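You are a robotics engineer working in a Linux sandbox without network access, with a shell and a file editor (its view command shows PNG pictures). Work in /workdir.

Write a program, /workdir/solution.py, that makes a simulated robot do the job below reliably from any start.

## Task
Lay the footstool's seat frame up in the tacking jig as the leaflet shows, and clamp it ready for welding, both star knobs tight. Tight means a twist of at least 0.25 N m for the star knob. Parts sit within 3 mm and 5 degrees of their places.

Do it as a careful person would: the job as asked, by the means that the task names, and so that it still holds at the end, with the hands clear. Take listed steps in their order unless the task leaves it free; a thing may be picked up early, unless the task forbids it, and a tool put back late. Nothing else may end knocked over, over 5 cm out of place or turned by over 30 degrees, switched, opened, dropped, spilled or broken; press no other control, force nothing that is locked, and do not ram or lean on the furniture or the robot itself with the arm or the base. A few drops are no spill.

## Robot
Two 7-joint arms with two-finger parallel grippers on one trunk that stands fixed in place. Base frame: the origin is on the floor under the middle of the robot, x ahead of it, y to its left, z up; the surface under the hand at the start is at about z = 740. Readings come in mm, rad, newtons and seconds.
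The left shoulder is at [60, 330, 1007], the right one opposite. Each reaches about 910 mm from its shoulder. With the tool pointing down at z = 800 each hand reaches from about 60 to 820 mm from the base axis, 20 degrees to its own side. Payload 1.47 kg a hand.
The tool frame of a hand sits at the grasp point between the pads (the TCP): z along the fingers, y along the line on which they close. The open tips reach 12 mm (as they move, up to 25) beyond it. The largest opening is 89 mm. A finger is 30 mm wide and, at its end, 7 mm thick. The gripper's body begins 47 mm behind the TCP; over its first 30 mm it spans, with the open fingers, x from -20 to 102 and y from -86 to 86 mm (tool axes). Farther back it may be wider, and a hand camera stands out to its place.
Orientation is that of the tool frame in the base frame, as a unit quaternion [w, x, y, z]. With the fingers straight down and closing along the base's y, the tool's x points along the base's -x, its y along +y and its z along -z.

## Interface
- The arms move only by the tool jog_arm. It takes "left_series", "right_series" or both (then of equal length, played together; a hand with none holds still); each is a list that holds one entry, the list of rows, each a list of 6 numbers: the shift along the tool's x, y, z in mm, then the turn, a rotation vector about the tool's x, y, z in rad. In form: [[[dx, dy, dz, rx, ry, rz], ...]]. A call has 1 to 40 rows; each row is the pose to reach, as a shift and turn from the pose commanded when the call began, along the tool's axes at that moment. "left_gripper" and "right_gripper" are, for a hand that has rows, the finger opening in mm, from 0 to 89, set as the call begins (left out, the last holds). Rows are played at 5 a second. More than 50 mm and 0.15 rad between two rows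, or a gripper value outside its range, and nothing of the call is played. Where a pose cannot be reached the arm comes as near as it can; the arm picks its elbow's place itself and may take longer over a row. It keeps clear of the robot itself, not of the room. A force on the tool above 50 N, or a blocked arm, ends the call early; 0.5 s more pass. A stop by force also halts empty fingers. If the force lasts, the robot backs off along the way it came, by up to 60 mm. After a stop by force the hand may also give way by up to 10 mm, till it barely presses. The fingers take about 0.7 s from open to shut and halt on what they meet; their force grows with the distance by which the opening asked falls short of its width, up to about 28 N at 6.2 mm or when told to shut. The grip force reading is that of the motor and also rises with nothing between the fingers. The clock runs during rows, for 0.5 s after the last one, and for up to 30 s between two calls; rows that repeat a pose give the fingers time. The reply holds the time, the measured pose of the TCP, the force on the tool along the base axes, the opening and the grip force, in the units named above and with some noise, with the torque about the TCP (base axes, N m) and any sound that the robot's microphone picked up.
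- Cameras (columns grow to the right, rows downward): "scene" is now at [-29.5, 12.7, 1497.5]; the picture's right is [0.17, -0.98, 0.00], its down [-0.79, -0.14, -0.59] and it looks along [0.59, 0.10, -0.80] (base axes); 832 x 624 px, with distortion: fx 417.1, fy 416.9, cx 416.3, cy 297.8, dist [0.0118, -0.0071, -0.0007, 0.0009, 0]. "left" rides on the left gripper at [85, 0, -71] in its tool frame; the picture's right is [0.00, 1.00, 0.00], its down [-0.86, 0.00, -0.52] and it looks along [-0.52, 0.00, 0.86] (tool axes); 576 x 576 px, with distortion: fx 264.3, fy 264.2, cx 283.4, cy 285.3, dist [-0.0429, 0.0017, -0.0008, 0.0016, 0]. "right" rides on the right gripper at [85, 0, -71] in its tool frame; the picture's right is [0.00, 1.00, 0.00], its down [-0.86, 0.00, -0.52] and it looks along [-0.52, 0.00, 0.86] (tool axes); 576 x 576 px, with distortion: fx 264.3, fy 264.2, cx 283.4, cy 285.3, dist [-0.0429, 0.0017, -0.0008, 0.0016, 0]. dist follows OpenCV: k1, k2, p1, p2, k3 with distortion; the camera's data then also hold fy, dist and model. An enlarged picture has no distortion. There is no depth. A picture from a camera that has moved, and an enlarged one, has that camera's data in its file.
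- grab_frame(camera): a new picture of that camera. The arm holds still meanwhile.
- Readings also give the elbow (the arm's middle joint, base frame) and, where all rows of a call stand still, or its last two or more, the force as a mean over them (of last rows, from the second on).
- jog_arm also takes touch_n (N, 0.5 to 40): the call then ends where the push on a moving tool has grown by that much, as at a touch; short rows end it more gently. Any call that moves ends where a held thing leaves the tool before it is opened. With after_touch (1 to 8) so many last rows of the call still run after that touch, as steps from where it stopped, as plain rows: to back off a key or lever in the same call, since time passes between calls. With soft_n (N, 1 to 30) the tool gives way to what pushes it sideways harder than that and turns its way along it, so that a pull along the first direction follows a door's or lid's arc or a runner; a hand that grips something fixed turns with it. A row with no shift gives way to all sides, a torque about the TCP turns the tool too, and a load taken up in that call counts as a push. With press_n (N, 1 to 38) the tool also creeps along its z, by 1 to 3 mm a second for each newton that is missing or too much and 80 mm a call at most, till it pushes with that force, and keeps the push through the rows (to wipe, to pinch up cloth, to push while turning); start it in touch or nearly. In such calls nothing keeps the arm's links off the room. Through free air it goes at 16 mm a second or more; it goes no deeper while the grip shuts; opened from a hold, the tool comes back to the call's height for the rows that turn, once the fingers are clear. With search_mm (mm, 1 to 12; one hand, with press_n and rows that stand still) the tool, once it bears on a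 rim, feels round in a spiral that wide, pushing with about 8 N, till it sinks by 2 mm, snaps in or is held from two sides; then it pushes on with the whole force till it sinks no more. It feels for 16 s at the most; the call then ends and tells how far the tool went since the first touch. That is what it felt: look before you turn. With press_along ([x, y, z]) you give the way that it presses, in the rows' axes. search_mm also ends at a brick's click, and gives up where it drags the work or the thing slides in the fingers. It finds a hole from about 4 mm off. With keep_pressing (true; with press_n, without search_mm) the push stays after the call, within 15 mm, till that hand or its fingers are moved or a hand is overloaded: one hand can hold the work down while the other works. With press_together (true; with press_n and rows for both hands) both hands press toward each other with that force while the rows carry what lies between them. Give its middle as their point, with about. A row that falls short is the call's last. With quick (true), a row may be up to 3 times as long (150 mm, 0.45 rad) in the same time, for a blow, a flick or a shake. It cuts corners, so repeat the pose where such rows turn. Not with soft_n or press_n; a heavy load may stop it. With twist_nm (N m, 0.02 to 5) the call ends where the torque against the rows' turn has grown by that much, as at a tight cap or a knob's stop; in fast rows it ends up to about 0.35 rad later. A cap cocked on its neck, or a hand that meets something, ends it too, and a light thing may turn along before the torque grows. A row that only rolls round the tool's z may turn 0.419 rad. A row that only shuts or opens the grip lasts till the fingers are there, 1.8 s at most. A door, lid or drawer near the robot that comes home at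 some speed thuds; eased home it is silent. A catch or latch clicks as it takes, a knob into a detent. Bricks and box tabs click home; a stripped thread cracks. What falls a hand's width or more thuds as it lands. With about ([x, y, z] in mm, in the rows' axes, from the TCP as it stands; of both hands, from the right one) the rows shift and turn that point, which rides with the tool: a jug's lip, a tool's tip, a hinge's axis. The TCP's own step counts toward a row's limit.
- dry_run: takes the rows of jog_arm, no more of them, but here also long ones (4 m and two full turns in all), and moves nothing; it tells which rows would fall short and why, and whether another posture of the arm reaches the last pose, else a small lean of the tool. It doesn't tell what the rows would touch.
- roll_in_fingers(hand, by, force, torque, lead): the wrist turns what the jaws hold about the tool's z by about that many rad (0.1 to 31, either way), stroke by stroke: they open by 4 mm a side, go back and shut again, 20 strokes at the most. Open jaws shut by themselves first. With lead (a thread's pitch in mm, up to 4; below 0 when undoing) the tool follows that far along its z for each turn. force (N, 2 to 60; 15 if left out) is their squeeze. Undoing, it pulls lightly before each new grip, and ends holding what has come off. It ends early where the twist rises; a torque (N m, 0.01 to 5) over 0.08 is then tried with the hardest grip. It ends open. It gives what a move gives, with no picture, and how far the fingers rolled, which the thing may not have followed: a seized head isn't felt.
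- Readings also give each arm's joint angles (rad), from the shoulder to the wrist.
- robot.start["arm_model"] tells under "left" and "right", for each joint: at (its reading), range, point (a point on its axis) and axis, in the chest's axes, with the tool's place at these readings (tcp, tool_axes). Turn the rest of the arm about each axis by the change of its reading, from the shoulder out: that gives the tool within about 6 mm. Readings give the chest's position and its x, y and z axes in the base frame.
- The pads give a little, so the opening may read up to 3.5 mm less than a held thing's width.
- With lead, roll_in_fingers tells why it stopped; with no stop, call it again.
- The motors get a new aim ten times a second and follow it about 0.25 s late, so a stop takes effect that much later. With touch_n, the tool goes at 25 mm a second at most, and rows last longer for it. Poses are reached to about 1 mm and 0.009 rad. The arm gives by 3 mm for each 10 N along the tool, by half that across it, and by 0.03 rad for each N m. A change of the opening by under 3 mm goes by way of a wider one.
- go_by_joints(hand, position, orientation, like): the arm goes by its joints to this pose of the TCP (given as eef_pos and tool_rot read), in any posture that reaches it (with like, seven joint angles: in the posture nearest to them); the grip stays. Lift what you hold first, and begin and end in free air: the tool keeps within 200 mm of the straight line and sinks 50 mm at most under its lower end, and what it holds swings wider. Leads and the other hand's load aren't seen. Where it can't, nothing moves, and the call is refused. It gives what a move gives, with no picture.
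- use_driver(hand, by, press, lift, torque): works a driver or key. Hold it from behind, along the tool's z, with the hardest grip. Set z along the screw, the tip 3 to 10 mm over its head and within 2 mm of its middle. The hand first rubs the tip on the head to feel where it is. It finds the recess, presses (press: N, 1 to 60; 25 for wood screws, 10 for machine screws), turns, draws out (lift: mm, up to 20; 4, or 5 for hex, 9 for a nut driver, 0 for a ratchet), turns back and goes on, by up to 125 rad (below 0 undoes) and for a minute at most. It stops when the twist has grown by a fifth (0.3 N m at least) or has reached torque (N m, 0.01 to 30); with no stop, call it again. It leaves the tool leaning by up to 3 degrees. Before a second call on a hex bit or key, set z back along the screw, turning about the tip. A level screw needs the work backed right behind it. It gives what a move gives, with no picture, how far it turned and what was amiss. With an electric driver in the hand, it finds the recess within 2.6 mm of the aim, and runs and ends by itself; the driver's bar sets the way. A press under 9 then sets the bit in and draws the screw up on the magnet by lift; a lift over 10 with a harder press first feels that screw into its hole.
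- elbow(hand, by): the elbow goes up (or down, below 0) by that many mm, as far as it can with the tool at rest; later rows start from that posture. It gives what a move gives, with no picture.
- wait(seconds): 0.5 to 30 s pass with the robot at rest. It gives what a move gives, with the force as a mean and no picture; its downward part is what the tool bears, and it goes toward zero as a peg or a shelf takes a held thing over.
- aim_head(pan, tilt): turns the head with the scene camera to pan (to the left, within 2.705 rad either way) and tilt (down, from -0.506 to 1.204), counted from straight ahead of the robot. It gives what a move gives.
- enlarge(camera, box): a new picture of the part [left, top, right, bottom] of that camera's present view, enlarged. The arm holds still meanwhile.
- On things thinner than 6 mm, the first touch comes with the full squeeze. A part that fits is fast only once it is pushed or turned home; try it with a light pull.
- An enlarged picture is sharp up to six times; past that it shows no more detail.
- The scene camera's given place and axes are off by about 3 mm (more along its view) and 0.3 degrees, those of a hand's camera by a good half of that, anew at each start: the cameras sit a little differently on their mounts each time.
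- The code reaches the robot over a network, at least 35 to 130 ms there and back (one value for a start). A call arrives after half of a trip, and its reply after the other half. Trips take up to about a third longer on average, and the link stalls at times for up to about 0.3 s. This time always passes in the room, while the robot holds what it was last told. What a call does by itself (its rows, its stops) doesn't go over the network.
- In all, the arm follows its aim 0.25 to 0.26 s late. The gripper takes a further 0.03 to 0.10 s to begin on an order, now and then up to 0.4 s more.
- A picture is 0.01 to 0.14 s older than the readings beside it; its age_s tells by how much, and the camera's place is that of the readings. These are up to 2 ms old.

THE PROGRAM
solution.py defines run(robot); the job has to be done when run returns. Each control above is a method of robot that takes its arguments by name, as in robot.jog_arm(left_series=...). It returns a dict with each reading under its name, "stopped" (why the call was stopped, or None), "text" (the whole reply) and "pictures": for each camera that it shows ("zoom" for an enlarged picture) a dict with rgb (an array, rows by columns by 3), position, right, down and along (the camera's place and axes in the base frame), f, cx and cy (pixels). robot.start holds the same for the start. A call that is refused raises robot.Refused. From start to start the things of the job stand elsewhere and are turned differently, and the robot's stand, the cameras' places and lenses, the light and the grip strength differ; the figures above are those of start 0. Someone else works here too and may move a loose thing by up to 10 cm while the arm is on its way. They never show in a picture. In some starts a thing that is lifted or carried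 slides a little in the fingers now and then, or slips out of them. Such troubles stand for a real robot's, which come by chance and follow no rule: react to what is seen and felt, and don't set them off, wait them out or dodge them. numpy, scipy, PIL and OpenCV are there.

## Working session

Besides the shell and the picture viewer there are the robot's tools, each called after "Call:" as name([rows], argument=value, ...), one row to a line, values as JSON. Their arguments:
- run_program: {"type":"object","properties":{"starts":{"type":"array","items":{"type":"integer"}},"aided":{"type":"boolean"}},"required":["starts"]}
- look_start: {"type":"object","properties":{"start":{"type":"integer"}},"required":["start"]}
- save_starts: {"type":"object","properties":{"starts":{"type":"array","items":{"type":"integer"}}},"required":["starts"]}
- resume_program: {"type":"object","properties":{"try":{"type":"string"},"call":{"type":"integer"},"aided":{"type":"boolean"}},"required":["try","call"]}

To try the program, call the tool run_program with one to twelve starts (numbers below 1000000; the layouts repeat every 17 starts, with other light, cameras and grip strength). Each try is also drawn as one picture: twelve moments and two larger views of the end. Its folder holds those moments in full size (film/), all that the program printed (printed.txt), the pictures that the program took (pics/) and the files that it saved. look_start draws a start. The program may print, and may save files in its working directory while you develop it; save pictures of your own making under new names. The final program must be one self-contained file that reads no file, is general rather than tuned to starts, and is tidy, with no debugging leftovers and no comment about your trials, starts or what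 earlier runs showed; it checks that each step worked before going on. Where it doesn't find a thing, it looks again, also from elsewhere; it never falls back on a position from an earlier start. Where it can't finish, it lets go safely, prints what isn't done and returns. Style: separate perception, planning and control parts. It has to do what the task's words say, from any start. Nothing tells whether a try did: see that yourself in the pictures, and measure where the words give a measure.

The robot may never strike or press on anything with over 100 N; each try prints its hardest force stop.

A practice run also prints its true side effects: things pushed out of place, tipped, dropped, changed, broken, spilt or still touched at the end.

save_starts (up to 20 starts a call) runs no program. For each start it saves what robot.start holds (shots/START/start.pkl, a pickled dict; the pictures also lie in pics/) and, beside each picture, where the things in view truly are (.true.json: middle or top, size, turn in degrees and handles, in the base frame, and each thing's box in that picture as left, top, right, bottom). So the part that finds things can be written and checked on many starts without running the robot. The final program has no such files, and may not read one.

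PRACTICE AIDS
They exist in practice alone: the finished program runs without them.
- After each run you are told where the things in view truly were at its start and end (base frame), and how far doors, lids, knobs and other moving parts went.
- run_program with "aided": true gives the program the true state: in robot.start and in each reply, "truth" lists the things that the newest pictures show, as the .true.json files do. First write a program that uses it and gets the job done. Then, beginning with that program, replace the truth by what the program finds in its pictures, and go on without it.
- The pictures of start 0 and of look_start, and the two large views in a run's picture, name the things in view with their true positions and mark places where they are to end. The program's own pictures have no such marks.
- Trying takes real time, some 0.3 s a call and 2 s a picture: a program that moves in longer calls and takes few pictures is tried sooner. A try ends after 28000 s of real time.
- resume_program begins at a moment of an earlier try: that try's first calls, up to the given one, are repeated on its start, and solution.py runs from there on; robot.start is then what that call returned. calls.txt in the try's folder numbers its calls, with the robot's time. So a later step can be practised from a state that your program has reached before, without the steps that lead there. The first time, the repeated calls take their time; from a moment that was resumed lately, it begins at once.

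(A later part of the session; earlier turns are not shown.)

Call:
run_program(starts=[86,87,88,89,91,93,94,95,97,98,99,100])

```text
start 86: the program ran to its end; ended at 1375 s after 514 calls; force stops 0; side effects: none; picture: runs/022_start86/film.png
truly, at the start (base frame, mm): blue stop pin middle [403.0, 507.0, 772.0], turned -107.0 degrees; blue stop pin middle [357.0, 302.0, 747.0], turned 90.0 degrees; blue stop pin middle [542.0, 405.0, 772.0], turned -141.0 degrees; blue stop pin middle [369.0, 526.0, 762.0], turned -74.0 degrees; long tube middle [555.0, 295.0, 760.0], turned 0.0 degrees; short tube middle [398.0, 197.0, 760.0], turned 65.0 degrees; red clamp bar middle [610.0, 543.0, 746.0], turned 1.0 degrees; long tube middle [555.0, -115.0, 760.0], turned 0.0 degrees; short tube middle [688.0, 382.0, 760.0], turned -149.0 degrees; red clamp bar middle [615.0, -225.0, 756.0], turned 0.0 degrees; thin tube middle [368.0, -214.0, 747.0], turned 94.0 degrees; thin tube middle [715.0, -163.0, 757.0], turned 175.0 degrees; thin tube middle [427.0, 20.0, 757.0], turned -90.0 degrees; round leg socket middle [369.0, 58.0, 761.0], turned -82.0 degrees; round leg socket middle [698.0, -337.0, 771.0], turned 37.0 degrees; round leg socket middle [701.0, -269.0, 771.0], turned 3.0 degrees
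truly, at the end (base frame, mm): blue stop pin middle [688.0, 200.0, 780.0], turned -16.0 degrees; blue stop pin middle [492.0, -19.0, 780.0], turned 7.0 degrees; blue stop pin middle [492.0, 201.0, 780.0], turned 173.0 degrees; blue stop pin middle [688.0, -19.0, 780.0], turned 1.0 degrees; long tube middle [671.0, 91.0, 776.0], turned -90.0 degrees; short tube middle [589.0, -40.0, 776.0], turned 0.0 degrees; red clamp bar middle [591.0, 169.0, 792.0], turned 0.0 degrees; long tube middle [509.0, 91.0, 776.0], turned -90.0 degrees; short tube middle [591.0, 221.0, 776.0], turned -180.0 degrees; red clamp bar middle [590.0, 13.0, 792.0], turned 0.0 degrees; thin tube middle [589.0, 90.0, 773.0], turned 180.0 degrees; thin tube middle [589.0, 45.0, 773.0], turned -180.0 degrees; thin tube middle [589.0, 135.0, 773.0], turned 0.0 degrees; round leg socket middle [647.0, 196.0, 787.0], turned -66.0 degrees; round leg socket middle [647.0, -16.0, 787.0], turned 173.0 degrees; round leg socket middle [533.0, -16.0, 787.0], turned -12.0 degrees
The frame is laid up and clamped.

start 87: the program ran to its end; ended at 1463 s after 560 calls; force stops 0; side effects: none; picture: runs/022_start87/film.png
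truly, at the start (base frame, mm): blue stop pin middle [440.0, 392.0, 772.0], turned 108.0 degrees; blue stop pin middle [393.0, 247.0, 772.0], turned 154.0 degrees; blue stop pin middle [483.0, 482.0, 762.0], turned -159.0 degrees; blue stop pin middle [422.0, 495.0, 762.0], turned 126.0 degrees; long tube middle [555.0, 245.0, 760.0], turned 0.0 degrees; short tube middle [471.0, 298.0, 760.0], turned 0.0 degrees; red clamp bar middle [646.0, 411.0, 756.0], turned 36.0 degrees; long tube middle [555.0, -165.0, 760.0], turned 0.0 degrees; short tube middle [639.0, 298.0, 760.0], turned 0.0 degrees; red clamp bar middle [615.0, -275.0, 756.0], turned 0.0 degrees; thin tube middle [365.0, -129.0, 747.0], turned -85.0 degrees; thin tube middle [492.0, -333.0, 757.0], turned -16.0 degrees; thin tube middle [440.0, 49.0, 757.0], turned -91.0 degrees; round leg socket middle [421.0, -57.0, 771.0], turned -39.0 degrees; round leg socket middle [499.0, -207.0, 771.0], turned 88.0 degrees; round leg socket middle [361.0, -352.0, 752.0], turned 90.0 degrees
truly, at the end (base frame, mm): blue stop pin middle [493.0, 150.0, 780.0], turned 1.0 degrees; blue stop pin middle [688.0, -70.0, 780.0], turned -15.0 degrees; blue stop pin middle [492.0, -70.0, 780.0], turned -69.0 degrees; blue stop pin middle [688.0, 149.0, 780.0], turned 21.0 degrees; long tube middle [671.0, 40.0, 776.0], turned -90.0 degrees; short tube middle [592.0, -90.0, 776.0], turned 0.0 degrees; red clamp bar middle [591.0, 118.0, 792.0], turned 0.0 degrees; long tube middle [509.0, 40.0, 776.0], turned 90.0 degrees; short tube middle [590.0, 170.0, 776.0], turned 0.0 degrees; red clamp bar middle [591.0, -38.0, 792.0], turned 0.0 degrees; thin tube middle [589.0, 39.0, 773.0], turned 0.0 degrees; thin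 tube middle [589.0, 85.0, 773.0], turned -180.0 degrees; thin tube middle [591.0, -5.0, 773.0], turned -180.0 degrees; round leg socket middle [533.0, 147.0, 787.0], turned -10.0 degrees; round leg socket middle [647.0, -67.0, 787.0], turned 27.0 degrees; round leg socket middle [647.0, 147.0, 787.0], turned 150.0 degrees
Looking again, as the left arm was stopped: stopped in row 23 (left hand): the held thing left the tool; the commanded pose is now the measured one.
Looking again, as a long tube is not where it was.
The frame is laid up and clamped.

start 88: the program ran to its end; ended at 1543 s after 572 calls; force stops 0; side effects: none; picture: runs/022_start88/film.png
truly, at the start (base frame, mm): blue stop pin middle [371.0, 266.0, 762.0], turned 149.0 degrees; blue stop pin middle [411.0, 270.0, 772.0], turned 126.0 degrees; blue stop pin middle [393.0, 74.0, 772.0], turned -163.0 degrees; blue stop pin middle [360.0, 111.0, 747.0], turned 88.0 degrees; long tube middle [566.0, 149.0, 760.0], turned 0.0 degrees; short tube middle [471.0, 198.0, 760.0], turned 0.0 degrees; red clamp bar middle [659.0, 295.0, 756.0], turned -163.0 degrees; long tube middle [555.0, -265.0, 760.0], turned 0.0 degrees; short tube middle [732.0, 205.0, 759.0], turned 7.0 degrees; red clamp bar middle [615.0, -375.0, 756.0], turned 0.0 degrees; thin tube middle [471.0, -318.0, 757.0], turned 0.0 degrees; thin tube middle [639.0, -318.0, 757.0], turned 0.0 degrees; thin tube middle [408.0, -99.0, 757.0], turned -49.0 degrees; round leg socket middle [421.0, -423.0, 771.0], turned -121.0 degrees; round leg socket middle [371.0, -194.0, 761.0], turned 93.0 degrees; round leg socket middle [473.0, -455.0, 771.0], turned 176.0 degrees
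truly, at the end (base frame, mm): blue stop pin middle [492.0, -169.0, 780.0], turned 74.0 degrees; blue stop pin middle [688.0, -169.0, 780.0], turned -40.0 degrees; blue stop pin middle [492.0, 50.0, 780.0], turned 137.0 degrees; blue stop pin middle [687.0, 50.0, 780.0], turned -4.0 degrees; long tube middle [509.0, -59.0, 776.0], turned -90.0 degrees; short tube middle [590.0, -190.0, 776.0], turned 0.0 degrees; red clamp bar middle [590.0, 18.0, 792.0], turned -180.0 degrees; long tube middle [671.0, -60.0, 776.0], turned 90.0 degrees; short tube middle [590.0, 70.0, 776.0], turned 0.0 degrees; red clamp bar middle [591.0, -137.0, 792.0], turned 0.0 degrees; thin tube middle [590.0, -14.0, 773.0], turned 180.0 degrees; thin tube middle [590.0, -60.0, 773.0], turned 0.0 degrees; thin tube middle [590.0, -105.0, 773.0], turned -180.0 degrees; round leg socket middle [533.0, 48.0, 787.0], turned -162.0 degrees; round leg socket middle [647.0, 46.0, 787.0], turned -163.0 degrees; round leg socket middle [646.0, -166.0, 787.0], turned 116.0 degrees
Looking again, as the left arm was stopped: stopped in row 12 (left hand): the held thing left the tool; the commanded pose is now the measured one.
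Looking again, as a star knob is not where it was.
The frame is laid up and clamped.

start 89: the program ran to its end; ended at 1522 s after 579 calls; force stops 0; side effects: none; picture: runs/022_start89/film.png
truly, at the start (base frame, mm): blue stop pin middle [232.0, 139.0, 762.0], turned -42.0 degrees; blue stop pin middle [269.0, 409.0, 772.0], turned -166.0 degrees; blue stop pin middle [214.0, 216.0, 762.0], turned -145.0 degrees; blue stop pin middle [208.0, 423.0, 762.0], turned -100.0 degrees; long tube middle [405.0, 195.0, 760.0], turned 0.0 degrees; short tube middle [321.0, 248.0, 760.0], turned 0.0 degrees; red clamp bar middle [443.0, 434.0, 746.0], turned -2.0 degrees; long tube middle [552.0, -370.0, 760.0], turned 3.0 degrees; short tube middle [532.0, 343.0, 760.0], turned -34.0 degrees; red clamp bar middle [465.0, -325.0, 756.0], turned 0.0 degrees; thin tube middle [223.0, -387.0, 747.0], turned 96.0 degrees; thin tube middle [489.0, -268.0, 757.0], turned 0.0 degrees; thin tube middle [277.0, -80.0, 757.0], turned -90.0 degrees; round leg socket middle [432.0, -435.0, 771.0], turned 113.0 degrees; round leg socket middle [241.0, -91.0, 771.0], turned -159.0 degrees; round leg socket middle [324.0, -394.0, 771.0], turned 43.0 degrees
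truly, at the end (base frame, mm): blue stop pin middle [342.0, 101.0, 780.0], turned 78.0 degrees; blue stop pin middle [538.0, -120.0, 780.0], turned 14.0 degrees; blue stop pin middle [538.0, 101.0, 780.0], turned 140.0 degrees; blue stop pin middle [343.0, -120.0, 780.0], turned 163.0 degrees; long tube middle [360.0, -10.0, 776.0], turned 90.0 degrees; short tube middle [440.0, -140.0, 776.0], turned 0.0 degrees; red clamp bar middle [440.0, -87.0, 792.0], turned 180.0 degrees; long tube middle [520.0, -10.0, 776.0], turned 90.0 degrees; short tube middle [441.0, 120.0, 776.0], turned 0.0 degrees; red clamp bar middle [440.0, 68.0, 792.0], turned 0.0 degrees; thin tube middle [440.0, -10.0, 773.0], turned 0.0 degrees; thin tube middle [440.0, -55.0, 773.0], turned 180.0 degrees; thin tube middle [440.0, 35.0, 773.0], turned -180.0 degrees; round leg socket middle [497.0, -116.0, 787.0], turned -37.0 degrees; round leg socket middle [497.0, 96.0, 787.0], turned -100.0 degrees; round leg socket middle [384.0, 98.0, 787.0], turned -137.0 degrees
Looking again, as a star knob is not where it was.
The frame is laid up and clamped.

start 91: the program ran to its end; ended at 1339 s after 525 calls; force stops 0; side effects: none; picture: runs/022_start91/film.png
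truly, at the start (base frame, mm): blue stop pin middle [534.0, 349.0, 772.0], turned 79.0 degrees; blue stop pin middle [477.0, 446.0, 747.0], turned 174.0 degrees; blue stop pin middle [593.0, 249.0, 772.0], turned -140.0 degrees; blue stop pin middle [416.0, 295.0, 772.0], turned -178.0 degrees; long tube middle [555.0, 195.0, 760.0], turned 0.0 degrees; short tube middle [471.0, 248.0, 760.0], turned 0.0 degrees; red clamp bar middle [615.0, 305.0, 756.0], turned 0.0 degrees; long tube middle [555.0, -215.0, 760.0], turned 0.0 degrees; short tube middle [558.0, 437.0, 750.0], turned 5.0 degrees; red clamp bar middle [760.0, -329.0, 753.0], turned -12.0 degrees; thin tube middle [471.0, -268.0, 757.0], turned 0.0 degrees; thin tube middle [639.0, -268.0, 757.0], turned 0.0 degrees; thin tube middle [427.0, -80.0, 757.0], turned -90.0 degrees; round leg socket middle [363.0, -125.0, 761.0], turned -8.0 degrees; round leg socket middle [613.0, -309.0, 771.0], turned 59.0 degrees; round leg socket middle [474.0, -353.0, 771.0], turned 112.0 degrees
truly, at the end (base frame, mm): blue stop pin middle [492.0, -120.0, 780.0], turned 19.0 degrees; blue stop pin middle [688.0, -120.0, 780.0], turned -163.0 degrees; blue stop pin middle [492.0, 100.0, 780.0], turned -95.0 degrees; blue stop pin middle [688.0, 100.0, 780.0], turned 152.0 degrees; long tube middle [510.0, -10.0, 776.0], turned -90.0 degrees; short tube middle [591.0, -139.0, 776.0], turned -180.0 degrees; red clamp bar middle [591.0, 68.0, 792.0], turned 0.0 degrees; long tube middle [671.0, -10.0, 776.0], turned 90.0 degrees; short tube middle [590.0, 120.0, 776.0], turned 0.0 degrees; red clamp bar middle [590.0, -88.0, 792.0], turned 0.0 degrees; thin tube middle [592.0, -55.0, 773.0], turned 0.0 degrees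; thin tube middle [590.0, -10.0, 773.0], turned 0.0 degrees; thin tube middle [591.0, 35.0, 773.0], turned 0.0 degrees; round leg socket middle [646.0, 97.0, 787.0], turned 112.0 degrees; round leg socket middle [533.0, 97.0, 787.0], turned 29.0 degrees; round leg socket middle [534.0, -116.0, 787.0], turned 97.0 degrees
Looking again, as a leg socket is not where it was.
The frame is laid up and clamped.

start 93: the program ran to its end; ended at 1813 s after 730 calls; force stops 0; side effects: none; picture: runs/022_start93/film.png
truly, at the start (base frame, mm): blue stop pin middle [642.0, 542.0, 747.0], turned 172.0 degrees; blue stop pin middle [671.0, 556.0, 762.0], turned 2.0 degrees; blue stop pin middle [780.0, 283.0, 762.0], turned 16.0 degrees; blue stop pin middle [589.0, 420.0, 772.0], turned 132.0 degrees; long tube middle [605.0, 295.0, 760.0], turned 0.0 degrees; short tube middle [521.0, 348.0, 760.0], turned 0.0 degrees; red clamp bar middle [742.0, 460.0, 756.0], turned -150.0 degrees; long tube middle [605.0, -115.0, 760.0], turned 0.0 degrees; short tube middle [476.0, 140.0, 760.0], turned 72.0 degrees; red clamp bar middle [868.0, -251.0, 746.0], turned 90.0 degrees; thin tube middle [521.0, -168.0, 757.0], turned 0.0 degrees; thin tube middle [689.0, -168.0, 757.0], turned 0.0 degrees; thin tube middle [412.0, 153.0, 747.0], turned -91.0 degrees; round leg socket middle [628.0, -337.0, 771.0], turned 58.0 degrees; round leg socket middle [464.0, -364.0, 761.0], turned 6.0 degrees; round leg socket middle [699.0, -218.0, 771.0], turned -88.0 degrees
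truly, at the end (base frame, mm): blue stop pin middle [542.0, 201.0, 780.0], turned -161.0 degrees; blue stop pin middle [542.0, -20.0, 780.0], turned -57.0 degrees; blue stop pin middle [737.0, -20.0, 780.0], turned 76.0 degrees; blue stop pin middle [738.0, 201.0, 780.0], turned 102.0 degrees; long tube middle [720.0, 90.0, 776.0], turned 90.0 degrees; short tube middle [639.0, 220.0, 776.0], turned 0.0 degrees; red clamp bar middle [640.0, 168.0, 792.0], turned 180.0 degrees; long tube middle [559.0, 90.0, 776.0], turned 90.0 degrees; short tube middle [638.0, -40.0, 776.0], turned 0.0 degrees; red clamp bar middle [641.0, 12.0, 792.0], turned 0.0 degrees; thin tube middle [640.0, 45.0, 773.0], turned 0.0 degrees; thin tube middle [641.0, 135.0, 773.0], turned 0.0 degrees; thin tube middle [639.0, 90.0, 773.0], turned 0.0 degrees; round leg socket middle [584.0, -16.0, 787.0], turned 88.0 degrees; round leg socket middle [696.0, -17.0, 787.0], turned -101.0 degrees; round leg socket middle [584.0, 197.0, 787.0], turned 16.0 degrees
Looking again, as a thin tube is not where it was.
Looking again, as there is no clear way for the left hand.
Looking again, as a star knob is not where it was.
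Stopped, as the right arm was stopped: out of reach.
The frame is laid up and clamped.

start 94: the program ran to its end; ended at 1657 s after 656 calls; force stops 0; side effects: none; picture: runs/022_start94/film.png
truly, at the start (base frame, mm): blue stop pin middle [778.0, 306.0, 772.0], turned 83.0 degrees; blue stop pin middle [516.0, 14.0, 772.0], turned 141.0 degrees; blue stop pin middle [578.0, 311.0, 772.0], turned -70.0 degrees; blue stop pin middle [732.0, 271.0, 772.0], turned -90.0 degrees; long tube middle [655.0, 95.0, 760.0], turned 0.0 degrees; short tube middle [498.0, 245.0, 760.0], turned 97.0 degrees; red clamp bar middle [715.0, 205.0, 756.0], turned 0.0 degrees; long tube middle [655.0, -315.0, 760.0], turned 0.0 degrees; short tube middle [739.0, 148.0, 760.0], turned 0.0 degrees; red clamp bar middle [715.0, -425.0, 756.0], turned 0.0 degrees; thin tube middle [524.0, -557.0, 747.0], turned 4.0 degrees; thin tube middle [739.0, -368.0, 757.0], turned 0.0 degrees; thin tube middle [469.0, -242.0, 747.0], turned -84.0 degrees; round leg socket middle [516.0, -424.0, 771.0], turned 58.0 degrees; round leg socket middle [701.0, -553.0, 761.0], turned -178.0 degrees; round leg socket middle [845.0, -455.0, 761.0], turned 166.0 degrees
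truly, at the end (base frame, mm): blue stop pin middle [592.0, -220.0, 780.0], turned -9.0 degrees; blue stop pin middle [788.0, -220.0, 780.0], turned 134.0 degrees; blue stop pin middle [593.0, 0.0, 780.0], turned -160.0 degrees; blue stop pin middle [788.0, 0.0, 780.0], turned 170.0 degrees; long tube middle [771.0, -110.0, 776.0], turned 90.0 degrees; short tube middle [688.0, -240.0, 776.0], turned 180.0 degrees; red clamp bar middle [691.0, -32.0, 792.0], turned 0.0 degrees; long tube middle [610.0, -110.0, 776.0], turned -90.0 degrees; short tube middle [690.0, 20.0, 776.0], turned 0.0 degrees; red clamp bar middle [690.0, -188.0, 792.0], turned 0.0 degrees; thin tube middle [691.0, -65.0, 773.0], turned 0.0 degrees; thin tube middle [690.0, -110.0, 773.0], turned 0.0 degrees; thin tube middle [691.0, -155.0, 773.0], turned 0.0 degrees; round leg socket middle [634.0, -217.0, 787.0], turned 28.0 degrees; round leg socket middle [747.0, -4.0, 787.0], turned 153.0 degrees; round leg socket middle [747.0, -216.0, 787.0], turned 150.0 degrees
Looking again, as the fingers touched something on the way to a long tube.
Looking again, as the right arm was stopped: stopped in row 1 (right hand): the held thing left the tool; the commanded pose is now the measured one.
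Looking again, as the left arm was stopped: stopped in row 6 (left hand): the held thing left the tool; the commanded pose is now the measured one.
Looking again, as the right arm was stopped: stopped in row 9 (right hand): the held thing left the tool; the commanded pose is now the measured one.
The frame is laid up and clamped.

start 95: the program ran to its end; ended at 1361 s after 557 calls; force stops 0; side effects: none; picture: runs/022_start95/film.png
truly, at the start (base frame, mm): blue stop pin middle [487.0, 441.0, 762.0], turned -180.0 degrees; blue stop pin middle [707.0, 353.0, 772.0], turned 96.0 degrees; blue stop pin middle [469.0, 293.0, 762.0], turned 134.0 degrees; blue stop pin middle [578.0, 327.0, 772.0], turned -112.0 degrees; long tube middle [655.0, 195.0, 760.0], turned 0.0 degrees; short tube middle [517.0, 90.0, 760.0], turned -70.0 degrees; red clamp bar middle [715.0, 305.0, 756.0], turned 0.0 degrees; long tube middle [655.0, -215.0, 760.0], turned 0.0 degrees; short tube middle [667.0, 242.0, 760.0], turned 176.0 degrees; red clamp bar middle [715.0, -325.0, 756.0], turned 0.0 degrees; thin tube middle [526.0, -347.0, 757.0], turned -177.0 degrees; thin tube middle [739.0, -268.0, 757.0], turned 0.0 degrees; thin tube middle [503.0, -93.0, 757.0], turned 112.0 degrees; round leg socket middle [778.0, -398.0, 771.0], turned -35.0 degrees; round leg socket middle [463.0, -390.0, 761.0], turned -41.0 degrees; round leg socket middle [539.0, -458.0, 761.0], turned -165.0 degrees
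truly, at the end (base frame, mm): blue stop pin middle [592.0, 100.0, 780.0], turned -134.0 degrees; blue stop pin middle [788.0, 101.0, 780.0], turned 82.0 degrees; blue stop pin middle [788.0, -120.0, 780.0], turned 89.0 degrees; blue stop pin middle [592.0, -120.0, 780.0], turned -169.0 degrees; long tube middle [771.0, -9.0, 776.0], turned 90.0 degrees; short tube middle [689.0, -140.0, 776.0], turned -180.0 degrees; red clamp bar middle [691.0, 68.0, 792.0], turned 0.0 degrees; long tube middle [609.0, -10.0, 776.0], turned 90.0 degrees; short tube middle [689.0, 120.0, 776.0], turned 180.0 degrees; red clamp bar middle [691.0, -88.0, 792.0], turned 0.0 degrees; thin tube middle [691.0, 36.0, 773.0], turned 0.0 degrees; thin tube middle [691.0, -9.0, 773.0], turned 0.0 degrees; thin tube middle [690.0, -55.0, 773.0], turned 0.0 degrees; round leg socket middle [747.0, 96.0, 787.0], turned -34.0 degrees; round leg socket middle [746.0, -117.0, 787.0], turned -94.0 degrees; round leg socket middle [633.0, -117.0, 787.0], turned -135.0 degrees
Looking again, as a star knob is not where it was.
The frame is laid up and clamped.

start 97: the program ran to its end; ended at 1325 s after 512 calls; force stops 0; side effects: none; picture: runs/022_start97/film.png
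truly, at the start (base frame, mm): blue stop pin middle [604.0, 389.0, 762.0], turned 2.0 degrees; blue stop pin middle [504.0, 357.0, 772.0], turned -57.0 degrees; blue stop pin middle [460.0, 235.0, 762.0], turned -153.0 degrees; blue stop pin middle [467.0, 166.0, 762.0], turned -136.0 degrees; long tube middle [655.0, 145.0, 760.0], turned 0.0 degrees; short tube middle [571.0, 198.0, 760.0], turned 0.0 degrees; red clamp bar middle [636.0, 280.0, 756.0], turned -10.0 degrees; long tube middle [655.0, -265.0, 760.0], turned 0.0 degrees; short tube middle [739.0, 198.0, 760.0], turned 0.0 degrees; red clamp bar middle [715.0, -375.0, 756.0], turned 0.0 degrees; thin tube middle [571.0, -318.0, 757.0], turned 0.0 degrees; thin tube middle [756.0, -325.0, 757.0], turned -171.0 degrees; thin tube middle [531.0, -160.0, 757.0], turned -94.0 degrees; round leg socket middle [713.0, -485.0, 771.0], turned 137.0 degrees; round leg socket middle [618.0, -518.0, 752.0], turned -180.0 degrees; round leg socket middle [583.0, -381.0, 771.0], turned 107.0 degrees
truly, at the end (base frame, mm): blue stop pin middle [788.0, 50.0, 780.0], turned -42.0 degrees; blue stop pin middle [592.0, 50.0, 780.0], turned -57.0 degrees; blue stop pin middle [788.0, -170.0, 780.0], turned -124.0 degrees; blue stop pin middle [592.0, -170.0, 780.0], turned -121.0 degrees; long tube middle [771.0, -59.0, 776.0], turned 90.0 degrees; short tube middle [690.0, -190.0, 776.0], turned 0.0 degrees; red clamp bar middle [690.0, 19.0, 792.0], turned -180.0 degrees; long tube middle [609.0, -60.0, 776.0], turned 90.0 degrees; short tube middle [689.0, 70.0, 776.0], turned 0.0 degrees; red clamp bar middle [691.0, -138.0, 792.0], turned 0.0 degrees; thin tube middle [690.0, -60.0, 773.0], turned 0.0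 degrees; thin tube middle [690.0, -15.0, 773.0], turned -180.0 degrees; thin tube middle [690.0, -105.0, 773.0], turned 0.0 degrees; round leg socket middle [746.0, 48.0, 787.0], turned 107.0 degrees; round leg socket middle [747.0, -166.0, 787.0], turned 30.0 degrees; round leg socket middle [634.0, -166.0, 787.0], turned 137.0 degrees
Looking again, as the left arm was stopped: stopped in row 1 (left hand): the held thing left the tool; the commanded pose is now the measured one.
The frame is laid up and clamped.

start 98: the program ran to its end; ended at 1667 s after 639 calls; force stops 0; side effects: none; picture: runs/022_start98/film.png
truly, at the start (base frame, mm): blue stop pin middle [460.0, 173.0, 762.0], turned -91.0 degrees; blue stop pin middle [456.0, 88.0, 747.0], turned 90.0 degrees; blue stop pin middle [526.0, 88.0, 772.0], turned -140.0 degrees; blue stop pin middle [648.0, 361.0, 772.0], turned 37.0 degrees; long tube middle [691.0, 146.0, 760.0], turned 1.0 degrees; short tube middle [571.0, 198.0, 760.0], turned 0.0 degrees; red clamp bar middle [715.0, 255.0, 756.0], turned 0.0 degrees; long tube middle [655.0, -265.0, 760.0], turned 0.0 degrees; short tube middle [739.0, 198.0, 760.0], turned 0.0 degrees; red clamp bar middle [915.0, -396.0, 746.0], turned 71.0 degrees; thin tube middle [571.0, -318.0, 757.0], turned 0.0 degrees; thin tube middle [718.0, -500.0, 747.0], turned 178.0 degrees; thin tube middle [525.0, -173.0, 757.0], turned 111.0 degrees; round leg socket middle [540.0, -448.0, 771.0], turned 108.0 degrees; round leg socket middle [470.0, -344.0, 761.0], turned -179.0 degrees; round leg socket middle [738.0, -358.0, 771.0], turned 44.0 degrees
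truly, at the end (base frame, mm): blue stop pin middle [788.0, -170.0, 780.0], turned -1.0 degrees; blue stop pin middle [592.0, -169.0, 780.0], turned -70.0 degrees; blue stop pin middle [788.0, 51.0, 780.0], turned 146.0 degrees; blue stop pin middle [592.0, 50.0, 780.0], turned 52.0 degrees; long tube middle [771.0, -60.0, 776.0], turned 90.0 degrees; short tube middle [691.0, -190.0, 776.0], turned 0.0 degrees; red clamp bar middle [689.0, 18.0, 792.0], turned 0.0 degrees; long tube middle [610.0, -60.0, 776.0], turned 90.0 degrees; short tube middle [691.0, 71.0, 776.0], turned 0.0 degrees; red clamp bar middle [691.0, -138.0, 792.0], turned 0.0 degrees; thin tube middle [691.0, -59.0, 773.0], turned 0.0 degrees; thin tube middle [690.0, -105.0, 773.0], turned 180.0 degrees; thin tube middle [690.0, -14.0, 773.0], turned -180.0 degrees; round leg socket middle [634.0, 47.0, 787.0], turned 107.0 degrees; round leg socket middle [746.0, -166.0, 787.0], turned 106.0 degrees; round leg socket middle [746.0, 47.0, 787.0], turned 148.0 degrees
Looking again, as a stop pin would not go into its place.
The frame is laid up and clamped.

start 99: the program ran to its end; ended at 1308 s after 512 calls; force stops 0; side effects: none; picture: runs/022_start99/film.png
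truly, at the start (base frame, mm): blue stop pin middle [404.0, 141.0, 772.0], turned 109.0 degrees; blue stop pin middle [415.0, 437.0, 762.0], turned 37.0 degrees; blue stop pin middle [748.0, 175.0, 747.0], turned -91.0 degrees; blue stop pin middle [356.0, 337.0, 747.0], turned 90.0 degrees; long tube middle [555.0, 195.0, 760.0], turned 0.0 degrees; short tube middle [471.0, 248.0, 760.0], turned 0.0 degrees; red clamp bar middle [615.0, 305.0, 756.0], turned 0.0 degrees; long tube middle [555.0, -215.0, 760.0], turned 0.0 degrees; short tube middle [639.0, 248.0, 760.0], turned 0.0 degrees; red clamp bar middle [615.0, -325.0, 756.0], turned 0.0 degrees; thin tube middle [471.0, -268.0, 757.0], turned 0.0 degrees; thin tube middle [754.0, -331.0, 747.0], turned -106.0 degrees; thin tube middle [427.0, -80.0, 757.0], turned -90.0 degrees; round leg socket middle [684.0, -456.0, 761.0], turned -137.0 degrees; round leg socket middle [537.0, -422.0, 771.0], turned 171.0 degrees; round leg socket middle [617.0, -279.0, 771.0], turned -133.0 degrees
truly, at the end (base frame, mm): blue stop pin middle [688.0, -120.0, 780.0], turned -102.0 degrees; blue stop pin middle [688.0, 101.0, 780.0], turned -158.0 degrees; blue stop pin middle [492.0, -120.0, 780.0], turned -117.0 degrees; blue stop pin middle [492.0, 101.0, 780.0], turned -9.0 degrees; long tube middle [509.0, -10.0, 776.0], turned -90.0 degrees; short tube middle [591.0, -140.0, 776.0], turned 180.0 degrees; red clamp bar middle [590.0, 68.0, 792.0], turned 0.0 degrees; long tube middle [670.0, -10.0, 776.0], turned 90.0 degrees; short tube middle [591.0, 120.0, 776.0], turned 0.0 degrees; red clamp bar middle [591.0, -88.0, 792.0], turned 0.0 degrees; thin tube middle [591.0, -55.0, 773.0], turned 0.0 degrees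; thin tube middle [590.0, -10.0, 773.0], turned -180.0 degrees; thin tube middle [590.0, 35.0, 773.0], turned 0.0 degrees; round leg socket middle [647.0, -117.0, 787.0], turned 163.0 degrees; round leg socket middle [534.0, -117.0, 787.0], turned 170.0 degrees; round leg socket middle [533.0, 97.0, 787.0], turned -89.0 degrees
The frame is laid up and clamped.

start 100: the program ran to its end; ended at 1303 s after 491 calls; force stops 0; side effects: none; picture: runs/022_start100/film.png
truly, at the start (base frame, mm): blue stop pin middle [326.0, 507.0, 762.0], turned -10.0 degrees; blue stop pin middle [602.0, 468.0, 772.0], turned 153.0 degrees; blue stop pin middle [380.0, 460.0, 772.0], turned 21.0 degrees; blue stop pin middle [437.0, 290.0, 772.0], turned 107.0 degrees; long tube middle [505.0, 245.0, 760.0], turned 0.0 degrees; short tube middle [316.0, 395.0, 750.0], turned -88.0 degrees; red clamp bar middle [565.0, 355.0, 756.0], turned 0.0 degrees; long tube middle [505.0, -165.0, 760.0], turned 0.0 degrees; short tube middle [545.0, 314.0, 760.0], turned 6.0 degrees; red clamp bar middle [565.0, -275.0, 756.0], turned 0.0 degrees; thin tube middle [366.0, -60.0, 757.0], turned 91.0 degrees; thin tube middle [655.0, -208.0, 757.0], turned 171.0 degrees; thin tube middle [361.0, 134.0, 757.0], turned 103.0 degrees; round leg socket middle [381.0, -371.0, 771.0], turned -106.0 degrees; round leg socket middle [317.0, -3.0, 761.0], turned -48.0 degrees; round leg socket middle [686.0, -317.0, 761.0], turned 164.0 degrees
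truly, at the end (base frame, mm): blue stop pin middle [638.0, -70.0, 780.0], turned -115.0 degrees; blue stop pin middle [442.0, -70.0, 780.0], turned -117.0 degrees; blue stop pin middle [638.0, 150.0, 780.0], turned -23.0 degrees; blue stop pin middle [442.0, 150.0, 780.0], turned -88.0 degrees; long tube middle [460.0, 40.0, 776.0], turned -90.0 degrees; short tube middle [541.0, 170.0, 776.0], turned -180.0 degrees; red clamp bar middle [540.0, 118.0, 792.0], turned 0.0 degrees; long tube middle [621.0, 41.0, 776.0], turned -90.0 degrees; short tube middle [540.0, -90.0, 776.0], turned 0.0 degrees; red clamp bar middle [541.0, -37.0, 792.0], turned 0.0 degrees; thin tube middle [541.0, 40.0, 773.0], turned -180.0 degrees; thin tube middle [540.0, 86.0, 773.0], turned 0.0 degrees; thin tube middle [540.0, -5.0, 773.0], turned 0.0 degrees; round leg socket middle [484.0, -67.0, 787.0], turned -121.0 degrees; round leg socket middle [597.0, 147.0, 787.0], turned 105.0 degrees; round leg socket middle [597.0, -66.0, 787.0], turned 119.0 degrees
Looking again, as the right arm was stopped: stopped in row 8 (right hand): the held thing left the tool; the commanded pose is now the measured one.
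The frame is laid up and clamped.
```

```bash
cd /workdir; cat dev/tr.sh; rm -rf runs/022_*/pics; bash dev/tr.sh 022_start93 | cut -c1-190; tail -12 runs/022_start93/log.txt | cut -c1-190
```

```text
#!/bin/bash
# tr.sh run_dir : log lines from the MOVE before each trouble to the stock after it
awk '/MOVE|SLIDE/{buf=""} {buf=buf $0 "\n"} /TROUBLE/{printf "%s",buf; buf=""; next} /STOCK|   new/{if(seen||1){if(NR>3)print; buf=""}}' /workdir/runs/$1/log.txt | sed 's/; cmd is now the measured one//; s/deg \[/d[/; s/stopped in row//' | cut -c1-165
[265 513] MOVE thin tube upright [521.0, -168.0, 757.0] > 2 right c2.0 lean 20/20 open 25.0
[268 526]   loose m-1.50 d [0.0, 0.0, 0.0] d[-0.0, -0.0, 0.0]
[270 526]   loose m-1.14 d [0.0, 0.0, -0.0] d[0.0, -0.0, -0.0]
[270 526] TROUBLE a thin tube is not where it was [18.9, 24.4]
[297 585] STOCK 19 placed 9 jig [640.0, 89.93, 765.95] real 767
[297 585]    new thin tube [559.8, -215.6, 757.5] yaw 178.0 z axis [0.0, -0.0, 1.0] m 1.0 None
[481 947] STOCK 19 placed 16 jig [640.0, 89.93, 765.95] real 1234
[481 947]    new clamp bar [852.2, -249.8, 746.0] yaw 63.0 z axis [0.0, 0.0, 1.0] m 0.99 None
[516 1033] STOCK 19 placed 16 jig [640.0, 89.93, 765.95] real 1323
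[516 1033]    new clamp bar [822.5, -280.9, 746.0] yaw 65.0 z axis [0.0, 0.0, 1.0] m 0.99 None
[559 1269] MOVE star knob lying [599.0, 547.0, 758.0] > None left c5.4 lean 15/15 open 48.0
[563 1290]   loose m0.41 d [-0.8, -0.5, -0.0] d[0.0, -0.0, -0.9]
[565 1290]   loose m0.62 d [-0.8, -0.5, 0.0] d[-0.0, -0.0, -0.6]
[568 1296]   grip 37.7 27.8 F [0.2, 0.7, -0.7]
[572 1301]   hand m0.83 d [0.3, -0.1, -1.6] d[25.7, 0.9, -6.9]
[572 1301] TROUBLE there is no clear way for the left hand [37.7, 55.1]
[604 1378] STOCK 19 placed 18 jig [640.0, 89.93, 765.95] real 1793
[630 1430] MOVE star knob lying [631.0, -108.0, 768.0] > None right c2.2 lean 45/45 open 48.0
[634 1450]   loose m-0.43 d [1.5, 0.9, 0.0] d[-0.0, -0.0, 3.1]
[636 1450]   loose m-0.47 d [2.0, 0.1, 0.0] d[0.0, 0.0, 6.8]
[636 1450] TROUBLE a star knob is not where it was [41.6, 47.6]
[664 1512] STOCK 19 placed 18 jig [640.0, 89.93, 765.95] real 1959
[664 1512]    new star knob [645.9, -109.6, 767.6] yaw -34.0 z axis [0.01, -1.0, 0.0] m 0.82 None
[684 1560] MOVE star knob upright [469.0, 188.0, 765.0] > 1 left c0.3 lean 0/0 open 48.0
[688 1578]   loose m0.91 d [-0.3, -0.5, -0.0] d[-0.0, -0.0, 0.1]
[691 1583]   grip 38.1 28.3 F [0.0, 0.3, 0.3]
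[691 1583]   inward [60.0, 104.0, 12.0]
[696 1594]   hand m0.79 d [-0.0, 0.0, 0.3] d[-0.0, -0.1, 0.8]
[700 1601]   feel True err [0.4, 0.3, 1.3] 4N
[701 1670]   ROLL [639.7, 168.2, 836.1] 20.246 
[702 1733]   ROLL [640.4, 168.0, 834.3] 15.708 
[703 1758]   ROLL [639.9, 169.3, 833.7] 1.937 the twist at the wrist rose to the torque asked for
[706 1759]   seat m0.72 d [-0.0, -0.4, -0.4] d[-0.1, -0.0, -10.1]
[730 1813]   stop: right hand out of reach, approached as far as the arm can [578.5, 52.5, 979.9] F [0.2, -0.3, 0.3] w 88.5
[730 1813] TROUBLE the right arm was stopped: out of reach [88.8, 88.5]
[688 1578]   loose m0.91 d [-0.3, -0.5, -0.0] deg [-0.0, -0.0, 0.1]
[691 1583]   grip 38.1 28.3 F [0.0, 0.3, 0.3]
[691 1583]   inward [60.0, 104.0, 12.0]
[696 1594]   hand m0.79 d [-0.0, 0.0, 0.3] deg [-0.0, -0.1, 0.8]
[700 1601]   feel True err [0.4, 0.3, 1.3] 4N
[701 1670]   ROLL [639.7, 168.2, 836.1] 20.246 
[702 1733]   ROLL [640.4, 168.0, 834.3] 15.708 
[703 1758]   ROLL [639.9, 169.3, 833.7] 1.937 the twist at the wrist rose to the torque asked for
[706 1759]   seat m0.72 d [-0.0, -0.4, -0.4] deg [-0.1, -0.0, -10.1]
[730 1813]   stop: right hand out of reach, approached as far as the arm can [578.5, 52.5, 979.9] F [0.2, -0.3, 0.3] w 88.5
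[730 1813] TROUBLE the right arm was stopped: out of reach [88.8, 88.5]
[730 1813] END real 2410 cpu 144 rss 289
```

```bash
cd /workdir && grep -B22 -A5 "TROUBLE" runs/022_start98/log.txt | cut -c1-170; grep -B5 -A6 "TROUBLE the fingers" runs/022_start94/log.txt | cut -c1-170; ls runs/022_start98 | grep -v "pkl\|jpg"; ls runs/022_start98/film
```

```text
[76 174]   seat m1.00 d [0.8, -0.5, 0.5] deg [0.0, -0.4, -0.0]
[76 174] MOVE stop pin upright [460.0, 173.0, 762.0] > 2 right c0.5 lean 20/20 open 24.0
[79 187]   loose m1.00 d [0.0, -0.3, 0.0] deg [0.0, 0.0, 0.0]
[84 195]   grip 13.9 27.6 F [-0.2, 0.2, -0.3]
[84 195]   inward [104.0, -60.0, 21.0]
[88 205]   hand m1.00 d [0.0, 0.0, -0.0] deg [-0.0, 0.0, -0.0]
[93 214]   feel False err [0.5, -0.3, 1.6] 8N
[97 217]   seat m1.00 d [0.8, 0.2, 0.5] deg [0.1, -0.1, 0.0]
[97 217] MOVE stop pin upright [526.0, 88.0, 772.0] > 3 left c0.9 lean 30/30 open 24.0
[100 231]   loose m1.00 d [0.3, 0.3, -0.0] deg [-0.0, 0.0, 0.0]
[105 239]   grip 13.5 27.7 F [-0.6, 0.6, 0.3]
[105 239]   inward [69.0, 40.0, 21.0]
[109 248]   hand m0.87 d [0.4, -0.0, 0.4] deg [0.0, -0.1, 0.0]
[113 256]   feel False err [0.1, -0.2, 1.7] 8N
[117 259]   seat m1.00 d [0.5, 0.2, 0.1] deg [-0.3, -0.4, -0.0]
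[117 259] MOVE stop pin lying [455.0, 88.0, 747.0] > 0 right c2.4 lean 65/25 open 24.0
[121 281]   loose m0.95 d [-0.6, 0.4, -0.0] deg [0.0, 0.0, -0.3]
[126 289]   grip 13.7 27.7 F [0.1, -0.2, 0.5]
[126 289]   inward [80.0, 0.0, 21.0]
[131 303]   hand m0.99 d [5.4, 0.0, -6.2] deg [-0.0, -6.1, -0.0]
[131 303]   CARRY ON None
[131 303]   CARRY ON None
[131 303] TROUBLE a stop pin would not go into its place [18.7, 13.7]
[134 320]   feel True err [0.6, -0.6, 2.6] 3N
[163 392] STOCK 19 placed 3 jig [689.98, -59.73, 765.82] real 504
[163 392] MOVE stop pin lying [455.0, 88.0, 748.0] > 0 right c3.2 lean 48/45 open 24.0
[165 405]   loose m0.95 d [0.8, -0.2, -0.0] deg [-0.0, 0.0, 0.1]
[170 413]   grip 14.2 27.8 F [-0.8, -0.2, -0.2]
[132 286]   feel False err [0.5, -0.5, 1.6] 8N
[136 289]   seat m0.93 d [0.2, -0.3, -0.3] deg [0.2, 0.3, 0.0]
[136 289] MOVE long tube upright [655.0, -315.0, 760.0] > 0 right c0.8 lean 0/0 open 30.0
[139 303]   loose m0.90 d [0.4, -0.1, -0.0] deg [0.0, -0.0, -0.1]
[140 306]   feel True err [0.1, -0.1, 7.9] 3N
[140 306] TROUBLE the fingers touched something on the way to a long tube [18.7, 29.7]
[167 367] STOCK 19 placed 4 jig [690.05, -109.68, 765.72] real 502
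[167 367]    new long tube [694.2, -321.3, 759.8] yaw 0.0 z axis [0.0, -0.0, 1.0] m 0.97 None
[167 367] MOVE long tube upright [694.0, -321.0, 760.0] > 0 right c0.8 lean 0/0 open 30.0
[169 378]   loose m0.99 d [0.5, 0.3, -0.0] deg [-0.0, -0.0, -0.0]
[173 385]   grip 19.9 28.2 F [-0.3, -0.2, -0.1]
[175 388]   stop: stopped in row 1 (right hand): the held thing left the tool; cmd is now the measured one [695.2, -320.2, 847.9] F [-0.4, 0.0, 0.6] w 0.0
calls.txt
film
film.png
log.txt
printed.txt
solution.py
00_0s.png
01_47s.png
02_108s.png
03_168s.png
04_248s.png
05_356s.png
06_510s.png
07_704s.png
08_982s.png
09_1152s.png
10_1402s.png
11_1667s.png
```

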